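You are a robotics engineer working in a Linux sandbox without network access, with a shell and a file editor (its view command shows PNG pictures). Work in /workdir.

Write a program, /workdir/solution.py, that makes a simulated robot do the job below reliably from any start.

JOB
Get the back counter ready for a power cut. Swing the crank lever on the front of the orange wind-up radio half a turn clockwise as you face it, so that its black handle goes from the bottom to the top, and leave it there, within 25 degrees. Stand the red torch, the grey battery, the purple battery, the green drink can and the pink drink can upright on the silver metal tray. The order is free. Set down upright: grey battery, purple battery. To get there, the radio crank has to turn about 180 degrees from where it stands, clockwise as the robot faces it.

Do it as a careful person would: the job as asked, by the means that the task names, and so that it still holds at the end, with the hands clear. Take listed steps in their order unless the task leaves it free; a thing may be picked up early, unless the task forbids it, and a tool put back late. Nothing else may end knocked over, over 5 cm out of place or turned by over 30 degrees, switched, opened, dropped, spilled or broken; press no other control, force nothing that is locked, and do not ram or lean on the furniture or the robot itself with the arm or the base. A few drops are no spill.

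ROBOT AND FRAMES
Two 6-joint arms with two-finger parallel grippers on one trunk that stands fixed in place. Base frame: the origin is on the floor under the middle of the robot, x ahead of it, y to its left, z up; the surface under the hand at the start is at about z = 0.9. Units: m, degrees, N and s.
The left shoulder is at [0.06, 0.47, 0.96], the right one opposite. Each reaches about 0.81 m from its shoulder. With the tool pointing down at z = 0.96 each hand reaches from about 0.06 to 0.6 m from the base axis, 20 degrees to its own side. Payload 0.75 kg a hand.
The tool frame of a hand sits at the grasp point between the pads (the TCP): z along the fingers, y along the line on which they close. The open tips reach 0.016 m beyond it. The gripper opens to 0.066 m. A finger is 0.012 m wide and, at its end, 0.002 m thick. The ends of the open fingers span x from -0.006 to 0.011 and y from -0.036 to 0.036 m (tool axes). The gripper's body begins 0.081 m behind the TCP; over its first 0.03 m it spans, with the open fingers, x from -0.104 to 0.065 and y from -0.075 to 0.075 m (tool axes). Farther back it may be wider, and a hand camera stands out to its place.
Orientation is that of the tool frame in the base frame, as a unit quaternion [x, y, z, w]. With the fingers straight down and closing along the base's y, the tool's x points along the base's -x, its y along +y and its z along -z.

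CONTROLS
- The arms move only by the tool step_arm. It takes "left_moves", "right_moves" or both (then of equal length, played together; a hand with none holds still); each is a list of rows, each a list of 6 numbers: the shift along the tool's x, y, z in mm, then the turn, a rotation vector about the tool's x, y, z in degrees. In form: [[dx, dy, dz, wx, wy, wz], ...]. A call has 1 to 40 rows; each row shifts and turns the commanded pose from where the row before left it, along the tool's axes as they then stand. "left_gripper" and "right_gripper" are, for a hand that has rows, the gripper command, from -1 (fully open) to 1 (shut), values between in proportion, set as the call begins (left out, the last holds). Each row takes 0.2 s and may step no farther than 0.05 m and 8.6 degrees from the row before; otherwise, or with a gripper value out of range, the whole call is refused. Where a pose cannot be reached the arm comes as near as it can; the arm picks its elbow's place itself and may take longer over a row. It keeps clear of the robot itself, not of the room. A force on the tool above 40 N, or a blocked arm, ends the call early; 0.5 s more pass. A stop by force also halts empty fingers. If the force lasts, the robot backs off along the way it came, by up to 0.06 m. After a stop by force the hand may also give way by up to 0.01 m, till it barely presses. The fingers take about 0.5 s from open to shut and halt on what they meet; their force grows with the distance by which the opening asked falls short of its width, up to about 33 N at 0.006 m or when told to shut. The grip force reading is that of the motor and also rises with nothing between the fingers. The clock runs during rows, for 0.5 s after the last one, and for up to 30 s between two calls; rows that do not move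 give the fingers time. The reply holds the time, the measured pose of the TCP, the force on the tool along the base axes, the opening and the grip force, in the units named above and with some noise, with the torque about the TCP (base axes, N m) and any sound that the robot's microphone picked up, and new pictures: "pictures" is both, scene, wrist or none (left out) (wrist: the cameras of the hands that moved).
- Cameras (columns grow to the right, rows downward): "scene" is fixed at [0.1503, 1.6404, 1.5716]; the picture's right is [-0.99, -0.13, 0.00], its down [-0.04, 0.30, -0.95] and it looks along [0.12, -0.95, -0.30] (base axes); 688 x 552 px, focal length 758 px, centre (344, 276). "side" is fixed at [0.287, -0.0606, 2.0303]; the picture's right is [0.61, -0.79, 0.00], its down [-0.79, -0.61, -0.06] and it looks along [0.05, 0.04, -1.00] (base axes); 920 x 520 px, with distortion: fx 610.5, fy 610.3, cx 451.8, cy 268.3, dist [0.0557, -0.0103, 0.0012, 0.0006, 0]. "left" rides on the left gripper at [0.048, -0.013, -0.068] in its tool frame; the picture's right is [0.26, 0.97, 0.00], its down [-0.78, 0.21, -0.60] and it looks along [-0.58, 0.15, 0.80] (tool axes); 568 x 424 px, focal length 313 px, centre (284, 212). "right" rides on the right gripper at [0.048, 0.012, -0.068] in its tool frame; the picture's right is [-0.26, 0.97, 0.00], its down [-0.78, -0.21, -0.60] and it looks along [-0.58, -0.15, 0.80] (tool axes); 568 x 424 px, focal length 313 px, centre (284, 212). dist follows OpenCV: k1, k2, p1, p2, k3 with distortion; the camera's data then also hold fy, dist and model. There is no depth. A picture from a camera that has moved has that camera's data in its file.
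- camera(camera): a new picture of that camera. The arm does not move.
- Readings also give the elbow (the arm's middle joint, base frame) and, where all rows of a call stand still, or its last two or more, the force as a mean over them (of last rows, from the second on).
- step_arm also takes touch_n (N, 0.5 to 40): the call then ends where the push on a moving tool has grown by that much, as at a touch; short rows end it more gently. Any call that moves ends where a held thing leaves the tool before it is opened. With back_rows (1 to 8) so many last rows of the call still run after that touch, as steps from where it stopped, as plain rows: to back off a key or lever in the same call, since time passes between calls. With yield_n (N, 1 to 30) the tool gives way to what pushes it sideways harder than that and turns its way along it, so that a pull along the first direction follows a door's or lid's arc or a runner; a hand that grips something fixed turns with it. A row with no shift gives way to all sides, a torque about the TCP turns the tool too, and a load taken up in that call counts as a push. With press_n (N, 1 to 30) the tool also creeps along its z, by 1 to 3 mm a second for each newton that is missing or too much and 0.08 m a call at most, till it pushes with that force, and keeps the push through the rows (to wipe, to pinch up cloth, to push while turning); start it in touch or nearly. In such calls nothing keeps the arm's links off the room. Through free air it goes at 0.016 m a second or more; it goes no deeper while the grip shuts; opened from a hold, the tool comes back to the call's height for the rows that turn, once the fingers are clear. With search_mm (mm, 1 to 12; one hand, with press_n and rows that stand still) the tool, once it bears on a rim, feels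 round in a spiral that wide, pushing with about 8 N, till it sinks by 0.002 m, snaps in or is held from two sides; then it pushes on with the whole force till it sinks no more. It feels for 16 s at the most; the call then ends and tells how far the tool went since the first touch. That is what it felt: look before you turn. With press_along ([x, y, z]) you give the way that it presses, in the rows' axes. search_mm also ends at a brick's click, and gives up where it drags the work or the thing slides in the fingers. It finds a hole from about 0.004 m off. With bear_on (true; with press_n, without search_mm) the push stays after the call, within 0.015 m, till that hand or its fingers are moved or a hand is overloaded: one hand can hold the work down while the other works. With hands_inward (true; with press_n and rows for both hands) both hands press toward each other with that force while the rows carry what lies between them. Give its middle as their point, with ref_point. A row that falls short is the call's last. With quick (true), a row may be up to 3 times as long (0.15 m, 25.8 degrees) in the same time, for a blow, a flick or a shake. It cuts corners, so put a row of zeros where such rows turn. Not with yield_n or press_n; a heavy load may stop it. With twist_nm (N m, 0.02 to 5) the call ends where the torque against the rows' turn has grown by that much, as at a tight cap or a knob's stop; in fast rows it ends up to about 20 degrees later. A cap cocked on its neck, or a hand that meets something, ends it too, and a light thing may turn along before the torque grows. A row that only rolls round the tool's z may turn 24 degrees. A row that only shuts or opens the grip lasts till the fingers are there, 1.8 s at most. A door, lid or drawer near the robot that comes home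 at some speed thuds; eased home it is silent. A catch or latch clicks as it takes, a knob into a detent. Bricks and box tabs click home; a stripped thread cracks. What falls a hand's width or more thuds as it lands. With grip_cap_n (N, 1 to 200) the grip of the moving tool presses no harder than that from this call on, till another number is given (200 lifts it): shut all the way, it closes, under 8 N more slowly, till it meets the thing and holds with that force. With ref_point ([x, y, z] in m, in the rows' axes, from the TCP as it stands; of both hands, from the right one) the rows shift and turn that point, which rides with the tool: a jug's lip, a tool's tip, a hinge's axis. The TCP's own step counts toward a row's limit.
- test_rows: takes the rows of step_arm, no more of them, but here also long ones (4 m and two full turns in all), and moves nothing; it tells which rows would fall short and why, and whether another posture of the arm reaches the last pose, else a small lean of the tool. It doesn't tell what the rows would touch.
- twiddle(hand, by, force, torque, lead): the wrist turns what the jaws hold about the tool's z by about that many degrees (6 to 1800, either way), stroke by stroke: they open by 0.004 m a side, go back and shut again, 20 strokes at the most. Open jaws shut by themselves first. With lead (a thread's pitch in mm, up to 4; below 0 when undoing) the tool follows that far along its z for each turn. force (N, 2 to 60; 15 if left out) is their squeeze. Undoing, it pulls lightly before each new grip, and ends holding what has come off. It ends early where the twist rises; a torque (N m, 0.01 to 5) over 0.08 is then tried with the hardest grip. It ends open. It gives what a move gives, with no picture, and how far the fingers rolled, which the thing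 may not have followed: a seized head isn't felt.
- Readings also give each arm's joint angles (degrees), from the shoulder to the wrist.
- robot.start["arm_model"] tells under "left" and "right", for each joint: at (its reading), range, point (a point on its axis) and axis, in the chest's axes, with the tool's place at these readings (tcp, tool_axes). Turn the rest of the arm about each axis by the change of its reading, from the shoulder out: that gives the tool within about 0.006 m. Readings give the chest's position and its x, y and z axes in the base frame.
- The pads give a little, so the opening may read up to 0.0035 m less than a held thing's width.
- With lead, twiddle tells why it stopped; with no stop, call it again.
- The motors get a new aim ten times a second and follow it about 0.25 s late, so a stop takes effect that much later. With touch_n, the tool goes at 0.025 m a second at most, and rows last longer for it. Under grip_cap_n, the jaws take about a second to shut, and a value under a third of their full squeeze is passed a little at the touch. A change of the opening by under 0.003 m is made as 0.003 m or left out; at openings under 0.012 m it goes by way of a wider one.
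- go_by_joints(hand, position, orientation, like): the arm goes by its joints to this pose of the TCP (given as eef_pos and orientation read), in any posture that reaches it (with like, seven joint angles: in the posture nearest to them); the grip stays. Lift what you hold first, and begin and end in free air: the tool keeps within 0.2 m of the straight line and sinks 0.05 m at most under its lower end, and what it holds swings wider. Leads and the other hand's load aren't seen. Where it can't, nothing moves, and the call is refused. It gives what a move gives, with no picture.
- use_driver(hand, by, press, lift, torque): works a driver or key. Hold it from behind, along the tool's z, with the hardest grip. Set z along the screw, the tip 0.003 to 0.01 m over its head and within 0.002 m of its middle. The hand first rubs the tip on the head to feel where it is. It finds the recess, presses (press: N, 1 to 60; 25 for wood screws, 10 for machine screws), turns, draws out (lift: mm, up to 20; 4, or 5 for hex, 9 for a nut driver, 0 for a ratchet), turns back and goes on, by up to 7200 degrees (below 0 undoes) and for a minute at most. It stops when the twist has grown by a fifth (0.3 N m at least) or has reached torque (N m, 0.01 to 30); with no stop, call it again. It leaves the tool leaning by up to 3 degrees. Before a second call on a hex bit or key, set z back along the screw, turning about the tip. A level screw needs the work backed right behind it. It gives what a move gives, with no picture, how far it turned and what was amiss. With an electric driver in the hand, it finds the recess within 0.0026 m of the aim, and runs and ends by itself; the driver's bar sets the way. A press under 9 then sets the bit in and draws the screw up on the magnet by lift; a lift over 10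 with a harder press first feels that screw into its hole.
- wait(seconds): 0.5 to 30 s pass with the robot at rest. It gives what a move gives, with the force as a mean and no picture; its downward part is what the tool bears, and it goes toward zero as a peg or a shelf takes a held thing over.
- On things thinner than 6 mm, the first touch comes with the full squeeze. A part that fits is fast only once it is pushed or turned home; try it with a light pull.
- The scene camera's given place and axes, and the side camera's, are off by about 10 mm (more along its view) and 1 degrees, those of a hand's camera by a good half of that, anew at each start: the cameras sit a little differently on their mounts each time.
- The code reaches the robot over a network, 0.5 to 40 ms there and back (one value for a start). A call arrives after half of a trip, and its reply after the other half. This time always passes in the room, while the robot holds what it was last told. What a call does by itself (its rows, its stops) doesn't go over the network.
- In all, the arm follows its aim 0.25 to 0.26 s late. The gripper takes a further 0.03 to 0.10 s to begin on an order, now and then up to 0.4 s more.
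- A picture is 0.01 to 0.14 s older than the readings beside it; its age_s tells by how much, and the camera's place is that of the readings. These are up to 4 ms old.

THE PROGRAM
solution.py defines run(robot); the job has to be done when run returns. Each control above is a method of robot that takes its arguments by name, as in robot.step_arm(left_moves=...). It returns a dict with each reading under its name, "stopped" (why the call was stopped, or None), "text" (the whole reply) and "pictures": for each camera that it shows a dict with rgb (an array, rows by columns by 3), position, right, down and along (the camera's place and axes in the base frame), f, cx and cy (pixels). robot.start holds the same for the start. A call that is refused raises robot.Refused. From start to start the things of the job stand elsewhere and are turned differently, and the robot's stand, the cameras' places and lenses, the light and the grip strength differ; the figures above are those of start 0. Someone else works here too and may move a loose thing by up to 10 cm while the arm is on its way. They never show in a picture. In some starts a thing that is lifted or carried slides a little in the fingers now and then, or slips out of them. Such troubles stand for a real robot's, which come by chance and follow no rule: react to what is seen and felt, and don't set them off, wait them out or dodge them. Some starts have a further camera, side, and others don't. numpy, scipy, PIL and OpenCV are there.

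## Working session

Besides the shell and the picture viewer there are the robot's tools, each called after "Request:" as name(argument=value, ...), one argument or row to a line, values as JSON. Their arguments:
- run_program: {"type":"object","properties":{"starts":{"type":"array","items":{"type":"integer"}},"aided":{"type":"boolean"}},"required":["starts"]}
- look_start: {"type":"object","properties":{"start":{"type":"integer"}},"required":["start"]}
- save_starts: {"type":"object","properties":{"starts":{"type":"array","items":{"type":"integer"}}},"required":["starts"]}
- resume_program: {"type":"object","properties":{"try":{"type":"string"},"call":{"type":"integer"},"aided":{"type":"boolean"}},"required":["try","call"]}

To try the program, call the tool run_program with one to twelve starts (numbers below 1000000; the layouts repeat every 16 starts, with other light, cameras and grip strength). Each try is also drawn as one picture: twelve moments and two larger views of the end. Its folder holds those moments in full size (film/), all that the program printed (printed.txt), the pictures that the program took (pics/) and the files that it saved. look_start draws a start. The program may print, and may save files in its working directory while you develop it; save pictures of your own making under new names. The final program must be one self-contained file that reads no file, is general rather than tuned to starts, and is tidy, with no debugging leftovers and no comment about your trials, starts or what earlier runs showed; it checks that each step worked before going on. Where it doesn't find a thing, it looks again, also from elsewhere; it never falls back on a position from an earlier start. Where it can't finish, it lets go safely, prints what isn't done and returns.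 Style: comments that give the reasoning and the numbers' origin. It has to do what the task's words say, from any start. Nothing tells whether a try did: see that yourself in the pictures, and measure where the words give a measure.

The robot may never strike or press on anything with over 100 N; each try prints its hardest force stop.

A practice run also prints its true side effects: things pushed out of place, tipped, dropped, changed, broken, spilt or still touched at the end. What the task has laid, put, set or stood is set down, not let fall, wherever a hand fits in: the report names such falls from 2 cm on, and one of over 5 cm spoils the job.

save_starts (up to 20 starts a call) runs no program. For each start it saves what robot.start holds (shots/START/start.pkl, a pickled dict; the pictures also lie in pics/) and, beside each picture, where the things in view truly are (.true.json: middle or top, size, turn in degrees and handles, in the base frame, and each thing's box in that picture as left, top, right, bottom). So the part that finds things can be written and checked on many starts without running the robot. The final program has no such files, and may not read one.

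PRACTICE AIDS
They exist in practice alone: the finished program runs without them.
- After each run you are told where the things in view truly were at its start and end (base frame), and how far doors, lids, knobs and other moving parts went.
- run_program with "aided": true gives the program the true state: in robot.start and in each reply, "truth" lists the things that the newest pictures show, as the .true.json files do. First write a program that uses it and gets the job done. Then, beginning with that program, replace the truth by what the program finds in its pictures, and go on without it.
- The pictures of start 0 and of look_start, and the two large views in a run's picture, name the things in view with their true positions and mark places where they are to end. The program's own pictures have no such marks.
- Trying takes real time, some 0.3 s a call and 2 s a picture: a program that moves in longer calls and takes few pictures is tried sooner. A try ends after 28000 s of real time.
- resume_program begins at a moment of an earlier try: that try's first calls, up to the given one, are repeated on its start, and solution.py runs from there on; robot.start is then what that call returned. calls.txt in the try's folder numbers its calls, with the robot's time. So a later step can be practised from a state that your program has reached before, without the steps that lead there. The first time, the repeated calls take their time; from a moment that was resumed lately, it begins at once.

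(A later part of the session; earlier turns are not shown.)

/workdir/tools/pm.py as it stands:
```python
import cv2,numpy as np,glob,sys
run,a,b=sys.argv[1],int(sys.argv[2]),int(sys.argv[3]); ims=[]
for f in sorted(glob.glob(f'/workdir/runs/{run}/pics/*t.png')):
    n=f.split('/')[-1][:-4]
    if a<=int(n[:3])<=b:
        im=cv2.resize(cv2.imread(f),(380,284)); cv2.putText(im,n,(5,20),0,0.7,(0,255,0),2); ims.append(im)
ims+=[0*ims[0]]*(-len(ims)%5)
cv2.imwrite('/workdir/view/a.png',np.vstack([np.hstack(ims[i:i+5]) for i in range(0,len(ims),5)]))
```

```bash
cd /workdir && cat src/50_reach.py src/80_arm.py; cat tools/exp.sh tools/build.sh; ls dev tools
```

```text
# ---------------------------------------------------------------- reach and clearance

SAG = 0.008     # how far under its aim a moving hand may well be


def risk(gap):
    """Cost of a gap: 1 at a touch, and falling by e with each usual error of the hand's place."""
    return np.exp(np.minimum(-gap / 0.008, 6))


def arm_shape(hand, poses):
    """Elbow and wrist for tool poses, and how much reach is left (m; a joint's degree counts 2 mm)."""
    x, y, z = np.moveaxis(tool_axes(poses * [1, 1, 1, 1, 1, 0]), -1, 0)
    wrist = poses[..., :3] - WRIST_TO_TCP * z
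    span, (elbow, angles) = wrist - SHOULDER[hand], elbow_for(hand, wrist)
    length, forearm, side = np.linalg.norm(span, axis=-1), unit(wrist - elbow), unit(np.cross(UP, span))
    bend = np.degrees(np.arccos(np.clip((forearm * z).sum(-1), -1, 1)))
    swivel = np.degrees(np.arctan2((z * side).sum(-1), (z * np.cross(side, forearm)).sum(-1)))
    roll = np.degrees(np.arctan2((forearm * y).sum(-1), -(forearm * x).sum(-1))) + poses[..., 5]
    # The wrist also keeps away from being straight, where it would have to flip over.
    degrees = np.min([81 - np.degrees(angles[..., 0]), 126 - bend, bend - 5, 125 - abs(swivel), 175 - abs(roll)], 0)
    # Near a straight elbow, its friction reads as a force that can stop the arm in free air.
    short = UPPER_ARM + FOREARM - 0.002 - length
    spare = np.min([2 * short, 0.6 * short, span[..., 0] - 0.03, length - 0.15, 0.002 * degrees], 0)
    return elbow, wrist, spare


def stretch(hand, poses):
    """From the shoulder to the wrist."""
    return np.linalg.norm(backed(poses, WRIST_TO_TCP)[..., :3] - SHOULDER[hand], axis=-1)


def braced(hand, pose, force, lead=(0, 0)):
    """The (point, axes) to command so that the tool, held at a pose, pushes with a force. The joints
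    give way like springs; their N m a radian are fitted to the lag that the readings show. The
    shoulder and the elbow are sent further by their `lead`."""
    point, axes = pose[:3], tool_axes(pose)
    elbow, wrist, _ = arm_shape(hand, pose)
    shoulder, (forearm, hinge, _) = SHOULDER[hand], wrist_joints(hand, point, axes).T
    side = unit(np.cross(UP, wrist - shoulder))
    for joint, axis, stiffness, extra in ((wrist, hinge, 60, 0), (wrist, forearm, 60, 0), (elbow, side, 250, lead[1]),
                                          (shoulder, side, 190, lead[0]), (shoulder, UP, 210, 0)):
        give = turn(axis * (np.cross(pose[:3] - joint, force) @ axis / stiffness + extra))
        point, axes = joint + give @ (point - joint), give @ axes
    return point, axes


def hand_balls(hand, width):
    """Balls (x, y, z, radius in the tool frame) that cover the fingers, the body and the camera."""
    finger = [(0.002, 0.002, 0.009, 0.006), (0.001, 0.005, -0.005, 0.01), (0, 0.008, -0.022, 0.015),
              (0, 0.015, -0.042, 0.021), (0, 0.02, -0.065, 0.025)]
    body = [(-0.008, 0.055, -0.1, 0.024), (0.016, 0.055, -0.1, 0.022), (0, 0.025, -0.105, 0.03)]
    return np.array([(x, s * (width / 2 + y), z, r) for x, y, z, r in finger for s in (1, -1)]
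                    + [(x, s * y, z, r) for x, y, z, r in body for s in (1, -1)]
                    + [(0.053, 0.013 * INWARD[hand], -0.076, 0.016), (0.042, 0.013 * INWARD[hand], -0.1, 0.016),
                       (-0.082, 0, -0.103, 0.03), (-0.065, 0, -0.12, 0.028), (-0.035, 0, -0.13, 0.025),
                       (0, 0, -0.135, 0.035), (0, 0, -0.165, 0.035), (0, 0, -0.2, 0.035)])


def prism(middle, half=(0, 0), radius=0.0, bottom=0.0, top=TOP, yaw=0.0):
    """An upright obstacle: a rectangle grown by a radius."""
    return (float(middle[0]), float(middle[1]), yaw, *half, radius, bottom, top)


def level_gap(obstacle, x, y):
    """Level distance from places to a prism's outline."""
    middle_x, middle_y, yaw, half_x, half_y, radius = np.float32(obstacle[:6])
    u, v = x - middle_x, y - middle_y
    if half_x or half_y:
        u, v = (np.maximum(abs(u * np.cos(yaw) + v * np.sin(yaw)) - half_x, 0),
                np.maximum(abs(v * np.cos(yaw) - u * np.sin(yaw)) - half_y, 0))
    return np.sqrt(u * u + v * v) - radius


class Sweep:
    """The room that an arm takes at many poses."""

    def __init__(self, hand, poses, balls):
        tcp, axes = poses[..., :3], tool_axes(poses)
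        elbow, wrist, self.spare = arm_shape(hand, poses)
        forearm = wrist[..., None, :] + np.linspace(0.15, 1, 7)[:, None] * (elbow - wrist)[..., None, :]
        centres = np.concatenate([tcp[..., None, :] + balls[:, :3] @ np.swapaxes(axes, -1, -2), forearm], -2)
        self.x, self.y, self.z = np.ascontiguousarray(np.moveaxis(centres, -1, 0), np.float32)
        self.radii = np.float32(np.r_[balls[:, 3], np.full(7, 0.035)])

    def gap(self, obstacle):
        """Least distance to a prism, for each pose."""
        bottom, top = np.float32(obstacle[6:])
        level, over = level_gap(obstacle, self.x, self.y), np.maximum(self.z - top, bottom - self.z)
        outside = np.sqrt(np.maximum(level, 0) ** 2 + np.maximum(over, 0) ** 2)
        return (outside + np.minimum(np.maximum(level, over), 0) - self.radii).min(-1)

    def cost(self, obstacles):
        return risk(self.spare) + sum(risk(self.gap(obstacle)) for obstacle in obstacles)


def to_polar(hand, poses):
    """Poses as (radius, bearing, z, azimuth less bearing, lean, roll) about the arm's shoulder.
    Straight lines in these numbers are what the arm does most easily."""
    span = poses[..., :3] - SHOULDER[hand]
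    polar = poses.copy()
    polar[..., 0], polar[..., 1] = np.hypot(span[..., 0], span[..., 1]), heading(span)
    polar[..., 3] -= polar[..., 1]
    return polar


def from_polar(hand, polar):
    poses, bearing = np.array(polar, float), np.radians(np.asarray(polar)[..., 1])
    poses[..., 3] += poses[..., 1]
    poses[..., :2] = SHOULDER[hand][:2] + poses[..., :1] * np.stack([np.cos(bearing), np.sin(bearing)], -1)
    return poses


def within_reach(hand, poses):
    """The poses, each nudged as little as will do to be one that the arm reaches."""
    polar, nudges = to_polar(hand, poses), np.r_[np.eye(6), -np.eye(6)] * [0.002, 0, 0, 0.5, 0.5, 1]
    for _ in range(80):
        short = arm_shape(hand, from_polar(hand, polar))[2] < 0
        if not short.any():
            break
        polar[short] += nudges[arm_shape(hand, from_polar(hand, polar[short, None] + nudges))[2].argmax(1)]
    return from_polar(hand, polar)


def find_route(hand, start, goal, balls, obstacles, edge=None):
    """Poses from start to goal by way of two free corners. For a load, the counter's edge is given:
    it stays behind that and low where it can, so that it comes to no harm if it slips."""
    ends = to_polar(hand, np.array([start, goal]))
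    metres = np.array([1, np.radians(ends[:, 0].mean()), 1, 0.002, 0.002, 0.001])

    def routes(rows, count):
        corners = ends[0] + np.array([[0], [0.2], [0.8], [1]]) * (ends[1] - ends[0]) + np.zeros((len(rows), 1, 1))
        corners[:, 1:3, :5] += rows.reshape(-1, 2, 5) / metres[:5]
        corners[..., 2] = np.maximum(corners[..., 2], ends[:, 2].min())
        legs = corners[:, :3, None] + np.linspace(0, 1, count + 1)[1:, None] * np.diff(corners, axis=1)[:, :, None]
        lengths = np.linalg.norm(np.diff(corners, axis=1) * metres, axis=-1)
        return from_polar(hand, legs.reshape(len(rows), -1, 6)), np.repeat(lengths / count, count, 1)

    def score(rows):
        poses, steps = routes(rows, 9)
        cost = Sweep(hand, shifted(poses, -SAG * UP), balls).cost(obstacles)
        if edge is not None:
            cost += 0.25 * ramp(poses[..., 2] - ends[:, 2].max(), 0, 0.04) + 0.4 * ramp(poses[..., 0] - edge, 0.07, 0)
        return -cost.max(1) - ((cost + 0.02) * steps).sum(1) / 0.05

    spread = np.tile([0.04, 0.04, 0.03, 0.02, 0.01], 2)
    searches = [maximise(score, np.tile([inward, 0, up, 0, 0], 2), spread, 8, 64)
                for inward, up in ((0, 0), (-0.04, 0.1))]
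    row = max([(score(np.zeros((1, 10)))[0] + 0.05, np.zeros(10)), *searches], key=lambda result: result[0])[1]
    return routes(row[None], 9)[0][0]

# ---------------------------------------------------------------- one arm

# The shoulder and the elbow trail their command by a set angle whichever way they turn, and the
# shoulder also droops. Far out, that is 0.03 m between going up and going down. A little less than
# the measured friction is made up for, so that nothing overshoots. The droop is learnt as it goes.
FRICTION, USUAL_DROOP = np.radians([0.8, 0.32]), np.radians([0.5, 0.0])


class Setback(Exception):
    """A step didn't work out; the job looks again and plans anew."""


class Arm:
    """One arm.

    pose:     where its tool is meant to be.
    command:  what the robot was last told, as (point, axes); rows are relative to that.
    """

    def __init__(self, robot, hand):
        self.robot, self.hand, self.bias = robot, hand, Bias(hand)
        self.read(robot.start)
        self.command, self.slack, self.droop, self.weight = (self.tcp, self.axes), USUAL_DROOP, USUAL_DROOP, 0.0
        self.pose = make_poses(self.tcp, heading(-self.axes[:, 0]), 0)

    def read(self, reply):
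        self.tcp = np.array(reply[self.hand + "_eef_pos"])
        self.axes = Rotation.from_quat(reply[self.hand + "_orientation"]).as_matrix()
        self.width, self.picture = reply[self.hand + "_width"], reply["pictures"].get(self.hand)
        self.force, self.joints = np.array(reply[self.hand + "_ft_force"]), reply[self.hand + "_joint angles"]
        self.stopped = reply.get("stopped") or self.hand + " hand out of reach" in reply["text"] and "out of reach"
        self.pushing = None     # the arm's length and the force, while it is told to push

    def play(self, frames, rest=2, **options):
        """Command (point, axes) frames in turn, then stand still. Gives why it stopped, if it did."""
        rows, commands = [], [self.command]
        for point, axes in [*frames, *[frames[-1] if frames else self.command] * rest]:
            start, start_axes = commands[-1]
            spin = turn_vector(start_axes.T @ axes)
            count = 1 + int(max(np.linalg.norm(point - start) / 0.045, np.degrees(np.linalg.norm(spin)) / 8))
            for k in range(count):
                rows.append((np.r_[1000 * (point - start) @ commands[-1][1], np.degrees(spin)] / count).tolist())
                commands.append((start + (point - start) * (k + 1) / count, start_axes @ turn(spin * (k + 1) / count)))
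        for k in range(0, len(rows), 40):
            try:
                self.read(self.robot.step_arm(**{self.hand + "_moves": rows[k:k + 40]}, **options))
            except self.robot.Refused as why:
                return f"a move was refused: {why}"
            self.command = commands[min(k + 40, len(rows))]
            if stopped := self.stopped:
                self.reset()
                return stopped
        return None

    def by_joints(self, point, axes, like):
        try:
            self.read(self.robot.go_by_joints(hand=self.hand, position=point.tolist(), like=like,
                                              orientation=Rotation.from_matrix(axes).as_quat().tolist()))
        except self.robot.Refused as why:
            print(f"The {self.hand} arm didn't go by its joints: {why}")
            return False
        self.command, self.slack = (point, axes), self.droop
        return True

    def reset(self):
        """After a stop, or a pose out of reach, the robot changes its command without telling just
        how. Sending the arm to where it is makes the command known again."""
        self.command = self.tcp, self.axes
        self.by_joints(*self.command, self.joints)

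    def unflip(self, pose):
        """A wrist that went through being straight is flipped over and soon meets its limits. If it
        is, the arm goes to a pose with the wrist bent the usual way."""
        flipped = self.joints[5] < 0 or abs(self.joints[4]) > 150
        if flipped and self.by_joints(pose[:3], tool_axes(pose), [*self.joints[:4], 0, 100, 0]):
            self.pose = pose

    def follow(self, poses, speed=0.15, **options):
        """Go through poses at about a speed in m/s, easing in and out."""
        poses = np.vstack([self.pose, poses])
        legs = np.diff(poses, axis=0)
        rows = np.maximum(np.linalg.norm(legs[:, :3], axis=1) / (0.2 * speed), abs(legs[:, 3:]).sum(1) / (40 * speed))
        marks = np.r_[0, np.cumsum(rows + 1e-6)]
        pace = np.r_[0, np.cumsum(np.sin(np.linspace(0.25, np.pi - 0.25, 1 + int(1.3 * marks[-1]))) ** 0.5)]
        poses = np.array([np.interp(marks[-1] * pace / pace[-1], marks, column) for column in poses.T]).T
        poses = within_reach(self.hand, poses)
        frames, angles = [], elbow_for(self.hand, backed(poses, WRIST_TO_TCP)[:, :3])[1]
        for pose, change in zip(poses[1:], np.diff(angles, axis=0)):
            self.slack = np.clip(self.slack + 5 * change, -FRICTION, FRICTION)      # crosses over as a joint turns back
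            frames.append(braced(self.hand, pose, self.weight * UP, self.slack - self.droop))
        stopped = self.play(frames, **options)
        self.pose = poses[-1]
        if stopped:
            miss = (np.linalg.norm(poses[:, :3] - self.tcp, axis=1)
                    + 0.1 * np.linalg.norm(tool_axes(poses) - self.axes, axis=(1, 2)))
            self.pose = np.r_[self.tcp, poses[miss.argmin(), 3:]]
            raise Setback(stopped)

    def learn_droop(self):
        """After a move through free air: take in a part of how far the hand has ended too low."""
        sunk = (self.pose[2] - self.tcp[2]) / level_distance(self.tcp, SHOULDER[self.hand])
        self.droop = np.clip(self.droop + [0.25 * sunk, 0], 0, np.radians(2))

    def relax(self):
        """Stop pushing: be told to be where the hand is."""
        self.pose, self.slack = np.r_[self.tcp, self.pose[3:]], np.zeros(2)
        self.play([(self.tcp + self.droop[0] * level_distance(self.tcp, SHOULDER[self.hand]) * UP, self.axes)])

    def shift(self, shift, speed=0.06, **options):
        self.follow(shifted(self.pose, shift), speed, **options)

    def rise(self, height):
        """Straight up till the readings show a height."""
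        for _ in range(4):
            if self.tcp[2] < height - 0.004:
                self.shift((height - self.tcp[2]) * UP, 0.05, rest=1)

    def settle(self, point, tolerance):
        """Friction leaves the tool some millimetres off its aim, so the aim is moved by what is
        missing, till that is within a tolerance: ahead, to the side and up. Friction accounts for
        0.01 at most; a tool that stays farther from its aim touches something, and isn't pushed on."""
        side = unit(self.axes[:, 1] * [1, 1, 0])
        frame = np.array([np.cross(side, UP), side, UP])
        for _ in range(7):
            missing = frame @ (point - self.tcp)
            if (abs(missing) <= tolerance).all() or np.linalg.norm(self.pose[:3] - self.tcp) > 0.016:
                return
            self.shift(np.clip(0.8 * missing * (abs(missing) > 0.5 * np.array(tolerance)), -0.01, 0.01) @ frame, rest=1)

    def squared(self, pose, axis):
        """The pose, rolled so that the fingers truly close at right angles to an axis."""
        axes = tool_axes(pose)
        x, y, _ = axis @ turn(self.bias.tilt(pose[:3], axes)[0]) @ axes
        return pose + [0, 0, 0, 0, 0, np.clip(np.degrees(np.arctan(y / x)), -15, 15)]

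    def fingers(self, opening, rest=4, **options):
        self.play([], rest, **{self.hand + "_gripper": 1 - 2 * opening / OPEN}, **options)

    def look(self):
        self.picture = None
        for _ in range(3):
            self.play([], 1, pictures="wrist")
            if self.picture:
                return View(self.picture, (self.tcp, self.axes), self.width, self.bias)
        raise Setback(f"the {self.hand} camera gives no picture")

    def push(self, pose, force, **options):
        """Make for a pose against a force, which is built up by 6 N a row.

        Along its own length a stretched arm is stiff, some 20 N a millimetre. So the wrist is sent
        that way only so far that the whole reading stays under the 40 N that stop the arm; what is
        left over, the hand makes up by swinging."""
        def length_at(point, axes):
            return np.linalg.norm(point - WRIST_TO_TCP * axes[:, 2] - SHOULDER[self.hand])

        last_length, last_force = self.pushing or (length_at(*self.command), np.zeros(3))
        line = unit(arm_shape(self.hand, pose)[1] - SHOULDER[self.hand])
        wanted, *nudged = (length_at(pose[:3], tool_axes(pose + nudge)) for nudge in np.eye(6)[[0, 3, 4]])
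        softness = (UPPER_ARM ** 2 - wanted ** 2 / 4) / 210
        along, room = line @ (force - last_force - self.force), 28 - 0.6 * np.linalg.norm(force)
        length = np.clip(wanted, last_length - softness * (along + room), last_length - softness * (along - room))
        slope = np.array(nudged) - wanted
        pose = pose + np.r_[0, 0, 0, np.clip(slope * (length - wanted) / (slope @ slope + 0.0005 ** 2), -5, 5), 0]
        self.pose = shifted(pose, (length - length_at(pose[:3], tool_axes(pose))) * line)
        forces = np.linspace(last_force, force, 2 + int(np.linalg.norm(force - last_force) / 6))[1:]
        if not self.play([braced(self.hand, self.pose, force, -self.droop) for force in forces], 1, **options):
            self.pushing = length, force
#!/bin/bash
# exp.sh FILE : sources + hook + an experiment that defines _run(robot)
cd /workdir; cat src/[0-9]*.py dev/hook.py exp/$1.py > solution.py; python -m py_compile solution.py && echo built
#!/bin/bash
cd /workdir
if [ "$1" = final ]; then cat src/[0-9]*.py > solution.py; else cat src/[0-9]*.py dev/hook.py > solution.py; fi
python -m py_compile solution.py && wc -l solution.py
dev:
a.txt
b.txt
b1.py
b2.py
b3.py
b4.py
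base.py
bx_a.pkl
bx_b.pkl
chk.py
colours.pkl
data.py
det0.pkl
det1.pkl
e1.py
e10.py
e2.py
e3.py
e4.py
e9.npy
e9.py
f1.py
f2.py
fits.pkl
g1.py
g2.py
g3.py
g4.py
g5.py
h1.py
h2.py
h3.py
hook.py
hv.py
hv_a.pkl
hv_b.pkl
hvs.py
jl.pkl
js.py
js2.py
js3.py
js4.py
js5.py
js6.py
js7.py
k1.py
k2.py
k3.py
l1.py
layouts.pkl
lib.py
ly.py
mem.py
mem0.py
mem2.py
mounts.pkl
mounts3.pkl
p0.py
p1.py
p2.py
p3.py
p4.py
p5.py
p6.py
ph.py
ph_a.pkl
ph_b.pkl
phv.py
pics.py
plans.pkl
q1.py
q2.py
q3.py
q4.py
r2.py
r3.py
r4.py
r5.py
r6.py
radio.pkl
route.py
s1.py
s2.py
sightA.pkl
sightB.pkl
slides.py
survey.pkl
t1.py
t10.py
t11.py
t2.py
t3.py
t4.py
t5.py
t6.py
t7.py
t8.py
t9.py
t_ik.py
v1.py
v10.py
v2.py
v3.py
v4.py
v5.py
v6.py
v7.py
v8.py
v9.py
vis0.py
viz.py
w1.py

tools:
build.sh
cr.sh
cr2.py
drops.py
ed.py
ends.py
exp.sh
mont.py
pm.py
show.py
truth.py
truthlog.py
watch.sh
```

```bash
cd /workdir && python tools/pm.py 045_start2013 195 275
```

```text
(no output)
```

View /workdir/view/a.png

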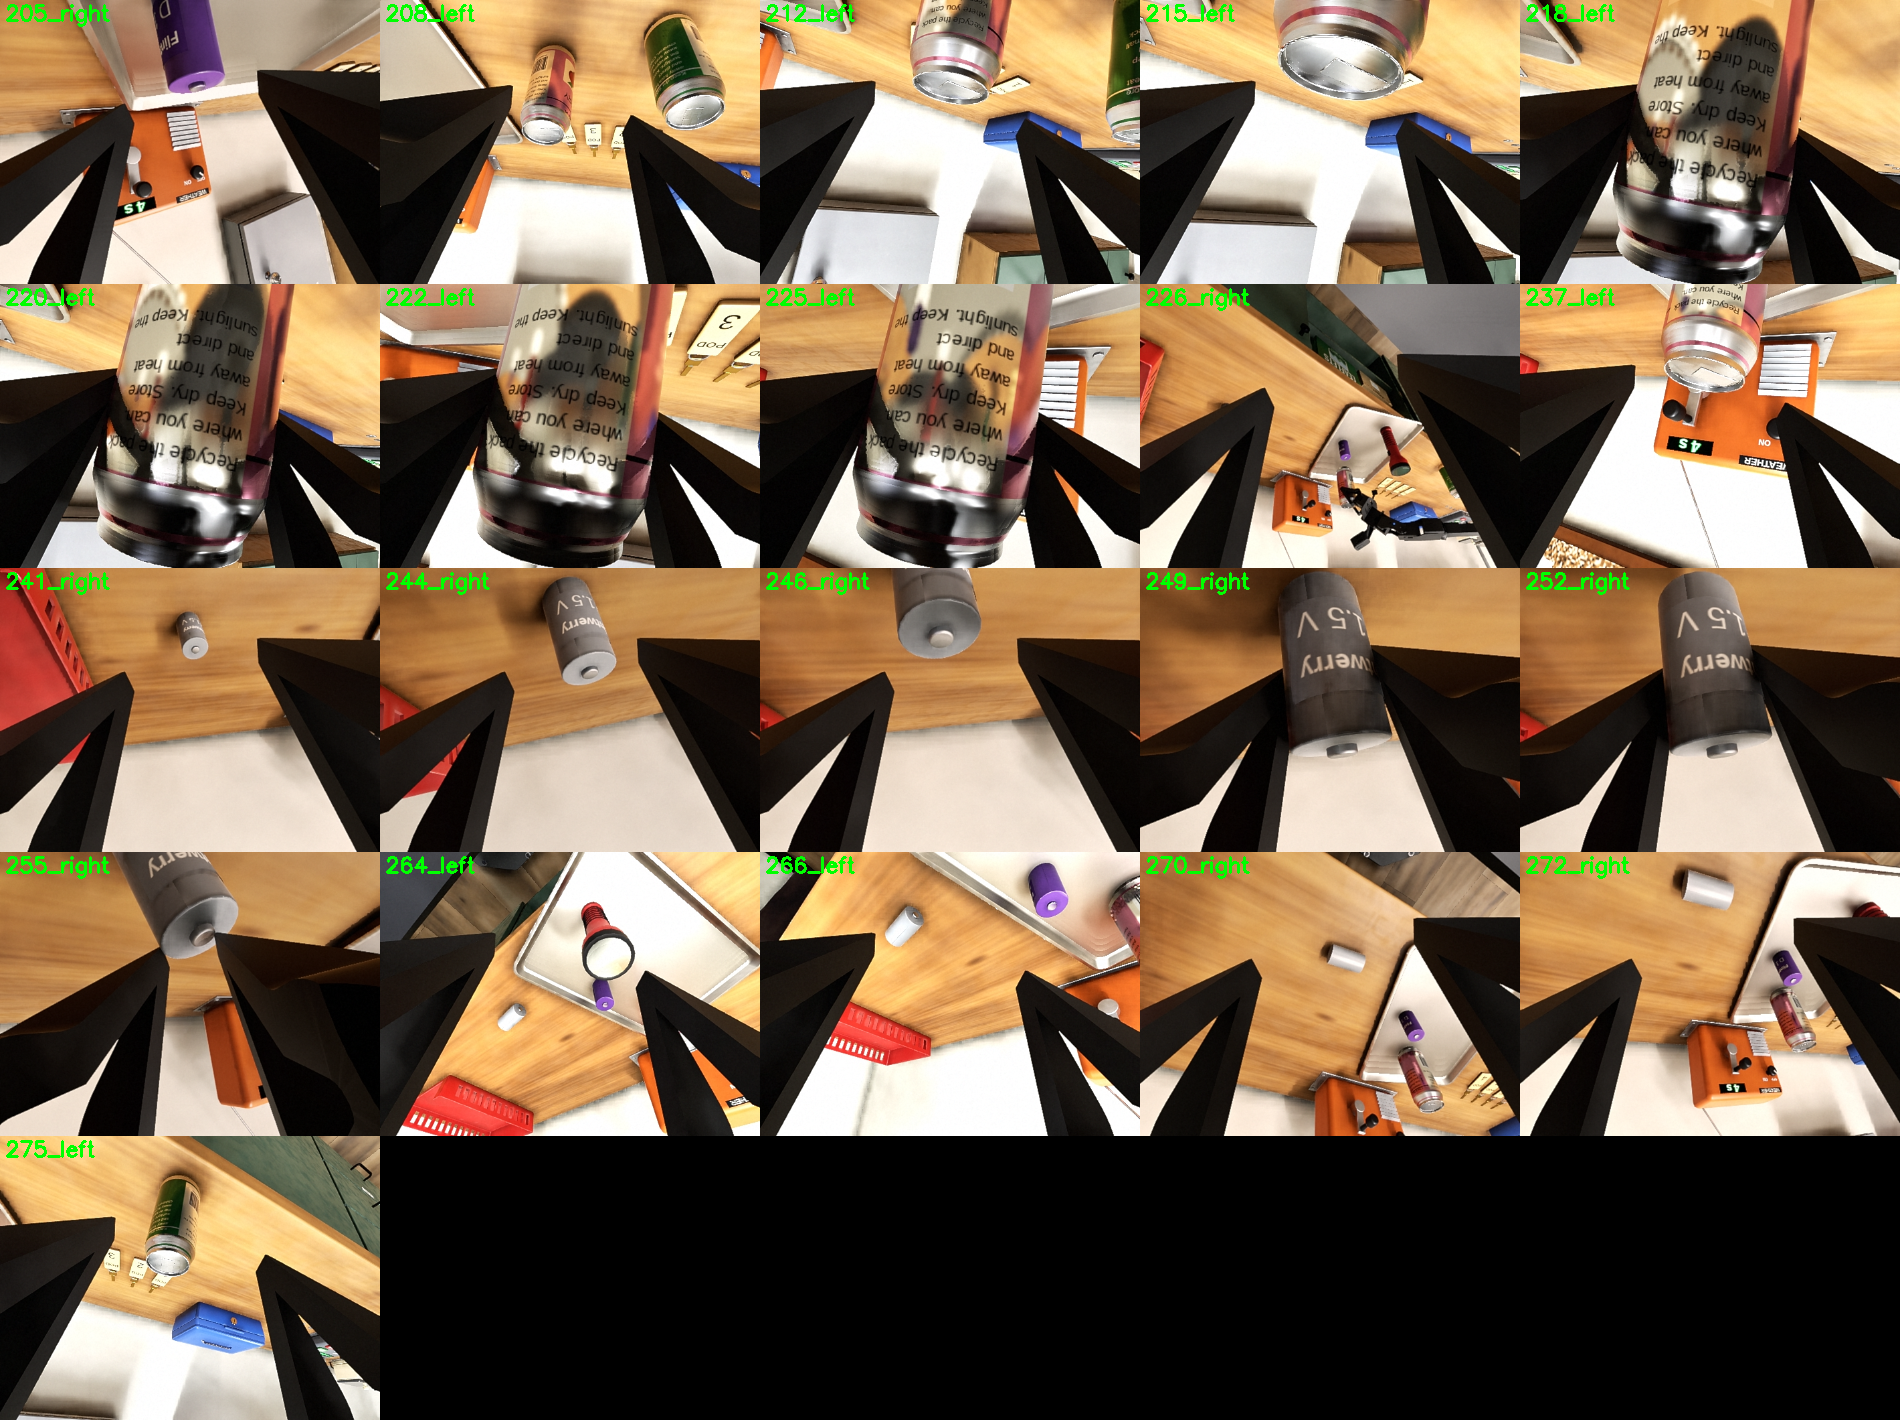

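```bash
cd /workdir && python tools/pm.py 045_start2013 305 394 && cat dev/hook.py && cat exp/drop.py && sed -n 195,225p runs/045_start2013/calls.txt
```

```text
# ================= DEBUG HOOK
import pickle, time, traceback, inspect
np.set_printoptions(precision=3, suppress=True, linewidth=220)
_LOG=[]; _F=open('trace.txt','w'); _T={}
def dbg(*a): print('[%d]'%len(_LOG),*a,file=_F,flush=True)
def mm(v): return '('+' '.join('%.1f'%(1000*x) for x in np.ravel(v))+')'
class _Rob:
    def __init__(s,r): s.r=r; s.start=r.start; s.Refused=r.Refused; s.keep('start',{},r.start)
    def keep(s,name,kw,rep):
        _LOG.append((name,kw,rep)); _T['last']=rep
        if rep.get('truth'): _T['truth']=rep['truth']
        if rep.get('stopped'): dbg('STOPPED',rep['stopped'][8:110])
        return rep
    def __getattr__(s,name): return lambda **kw: s.keep(name,kw,getattr(s.r,name)(**kw))
_TN={'red torch':'torch','grey battery':'torch battery','purple battery':'torch battery','green can':'drink can','pink can':'drink can'}
def _near(name,p):
    c=[t for t in _T.get('truth',[]) if t['name']==_TN.get(name,name)]
    return min(c,key=lambda t:level_distance(t['centre'],p)) if c else None
def _wrap(cls,name,after=None,before=None):
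    f=getattr(cls,name)
    def g(s,*a,**k):
        if before: before(s,*a,**k)
        r=f(s,*a,**k)
        if after: after(s,r,*a,**k)
        return r
    setattr(cls,name,g)
def _play(s,r,*a,**k):
    L=_T['last']
    who=[f.function for f in inspect.stack(0)[2:10] if f.function not in('g','follow','push','look_from','<listcomp>')][:2]
    dbg('  ',s.hand[0],'/'.join(who[::-1]),'t%.0f'%L['time'],'(%.0f %.0f %.1f)'%tuple(1000*s.tcp),'lag',mm(s.tcp-s.command[0]),'r%.1f'%np.degrees(np.linalg.norm(turn_vector(s.axes@s.command[1].T))),'F','%.0f,%.0f,%.0f'%tuple(L[s.hand+'_ft_force']),'w%.1f g%.0f'%(1000*s.width,L[s.hand+'_finger_force']),*(['ang %.0f'%_T['job'].scene.angle,'push %.0f'%_T['job'].push,s.pose[3:].round(),'q',np.round(L[s.hand+'_joint angles'])[[1,3]]] if 'wind' in who else []))
_wrap(Arm,'play',_play)
_wrap(Arm,'follow',lambda s,r,*a,**k:(_F.seek(_F.tell()-1),print(' off',mm(s.tcp-s.pose[:3]),file=_F)))
def _bias(b): return np.degrees(np.linalg.solve(b.weights,b.evidence)).round(1)
def _st(s,r,views):
    for n,g in r.items():
        t=_near(n,g.place)
        dbg('see',n,'%.2f seen %.2f rng %.2f'%(g.score,g.seen,g.range),'at',mm(s.things[n].place[:2]),*(['err',mm((g.place-t['centre'])[:2]),'tilt',t['tilt']] if t else []),*(['LIES %.0f %.0f'%(heading(g.axis),np.degrees(g.axis[2]))] if lies(g.axis) else ['axis',np.degrees(g.axis[:2]).round(1)]),'bias',_bias(g.view.bias))
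_wrap(Scene,'see_things',_st)
def _sr(r,_,view,*a):
    t=_near('radio crank',r.place)
    dbg('radio','%.2f %.0f'%(r.score,r.angle),mm(r.place),'handle',mm(r.handle),*([t['now'],mm(r.handle-t['handles'][0])] if t else []),'tilt',np.degrees(r.tilt).round(1),'bias',_bias(view.bias))
_wrap(RadioSighting,'__init__',_sr)
_fb=fit_box
def fit_box(views,name,*a):
    q,T=r=_fb(views,name,*a); t=name=='tray' and _near('baking tray',T)
    dbg('box',name,'%.2f'%q,T,*([mm(T[:2]-t['centre'][:2]),'%.1f'%((np.degrees(T[2])-t['yaw']+90)%180-90)] if t else [])); return r
_plan=plan
def plan(scene,todo,*a):
    st=r=_plan(scene,todo,*a); dbg('PLAN',['%s%s %.2f'%(x.name[:6],x.hand[0],x.cost) for x in st],st[0].take,st[0].put); return r
_run=run
def run(robot):
    _wrap(Job,'__init__',lambda s,r,*a:_T.__setitem__('job',s))
    try: _run(_Rob(robot))
    except Exception: dbg(traceback.format_exc()); raise
    finally:
        pickle.dump(_LOG,open('log.pkl','wb')); print('calls',len(_LOG),'time',_T['last']['time'],'cpu %.0f'%time.process_time())
_wrap(Job,'pick',lambda s,r,arm,*a:dbg('picked roll %.1f'%r.grasp[5],'floor',mm(r.floor),'droop %.2f'%np.degrees(arm.droop[0])))
_ft=fit_thing
def fit_thing(view,name,place,axis=UP,trust=None):
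    c=_ft(view,name,place,axis,trust)
    if trust==0.004: dbg('hover check %.2f seen %.2f'%(c.score,c.seen),mm((c.place-place)[:2]))
    return c
_wrap(Job,'set_down',lambda s,r,arm,load:dbg('contact',mm(arm.tcp[2]-load.floor-load.depth(arm.axes))),lambda s,arm,load:dbg('carried at',mm(arm.tcp[2]-load.floor-load.depth(arm.axes))))
def _ls(s,r,view):
    t=_near(s.thing.name,view.tcp); dbg('in hand',mm(view.tcp[2]+(view.tool@s.middle)[2]),*(['true',mm(t['centre'][2]),'tilt',t['tilt']] if t else []))
_wrap(Load,'sight',_ls)
def _sb(s,*a): Exception.__init__(s,*a); dbg('SETBACK',*a)
Setback.__init__=_sb

_real=_run
def _run(robot):
    seed=int(abs(robot.start['left_eef_pos'][0]*1e4)+abs(robot.start['right_eef_pos'][1]*1e4))+SALT
    rng=np.random.default_rng(seed); todo=set(TIP(rng)); dbg('TIP',todo)
    br=Job.bring; ops=Job.open_steps
    Job.open_steps=lambda s:[n for n in ops(s) if n!=CRANK]
    def bring(s,arm,load,put):
        if load.thing.name not in todo: return br(s,arm,load,put)
        todo.remove(load.thing.name)
        for _ in range(30):
            goal=load.grasp+rng.uniform(.1,1)*(put-load.grasp)
            if Sweep(arm.hand,shifted(goal,.02*UP),np.r_[hand_balls(arm.hand,OPEN),load.balls()]).cost(s.scene.obstacles(load.thing.name))<.4: break
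        else: goal=put
        br(s,arm,load,goal); keep=load.where(arm); a=22 if load.thing.solid is TORCH else 35
        u=rng.random(); change=np.array([0,0,-.006,0,0,a*1.3*rng.choice([-1,1])]) if u<.55 or arm.pose[4]<33 else np.array([0,0,-.006,0,-a,0])
        arm.follow(arm.pose+change,.06); keep.place=at_height(arm.tcp+arm.axes@(load.middle-load.axis*load.thing.solid.height/2),TOP)
        arm.weight=0; arm.fingers(OPEN); load.where=lambda arm:keep; dbg('TIPPED',keep.name,keep.place,arm.axes@load.axis)
        raise Setback('dropped by the test')
    Job.bring=bring
    _real(robot)
SALT=0
TIP=lambda rng:[['grey battery','purple battery'][rng.integers(2)],['red torch','red torch','red torch','green can','pink can'][rng.integers(5)]]
195 468.3 s step_arm
196 469.2 s step_arm
197 471.6 s step_arm
198 474.1 s step_arm
199 475.4 s step_arm
200 477.1 s step_arm
201 477.8 s step_arm
202 484.8 s step_arm
203 491.9 s step_arm
204 492.6 s step_arm
205 495.2 s step_arm
206 497.7 s step_arm
207 498.4 s step_arm
208 500.9 s step_arm
209 501.6 s step_arm
210 504.5 s step_arm
211 507.2 s step_arm
212 507.9 s step_arm
213 509.6 s step_arm
214 510.6 s step_arm
215 511.3 s step_arm
216 515.1 s step_arm
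217 515.9 s go_by_joints
218 516.6 s step_arm
219 520.3 s step_arm
220 521.0 s go_by_joints
221 522.8 s step_arm
222 526.9 s step_arm
223 528.0 s step_arm
224 533.1 s step_arm
225 537.6 s step_arm
```

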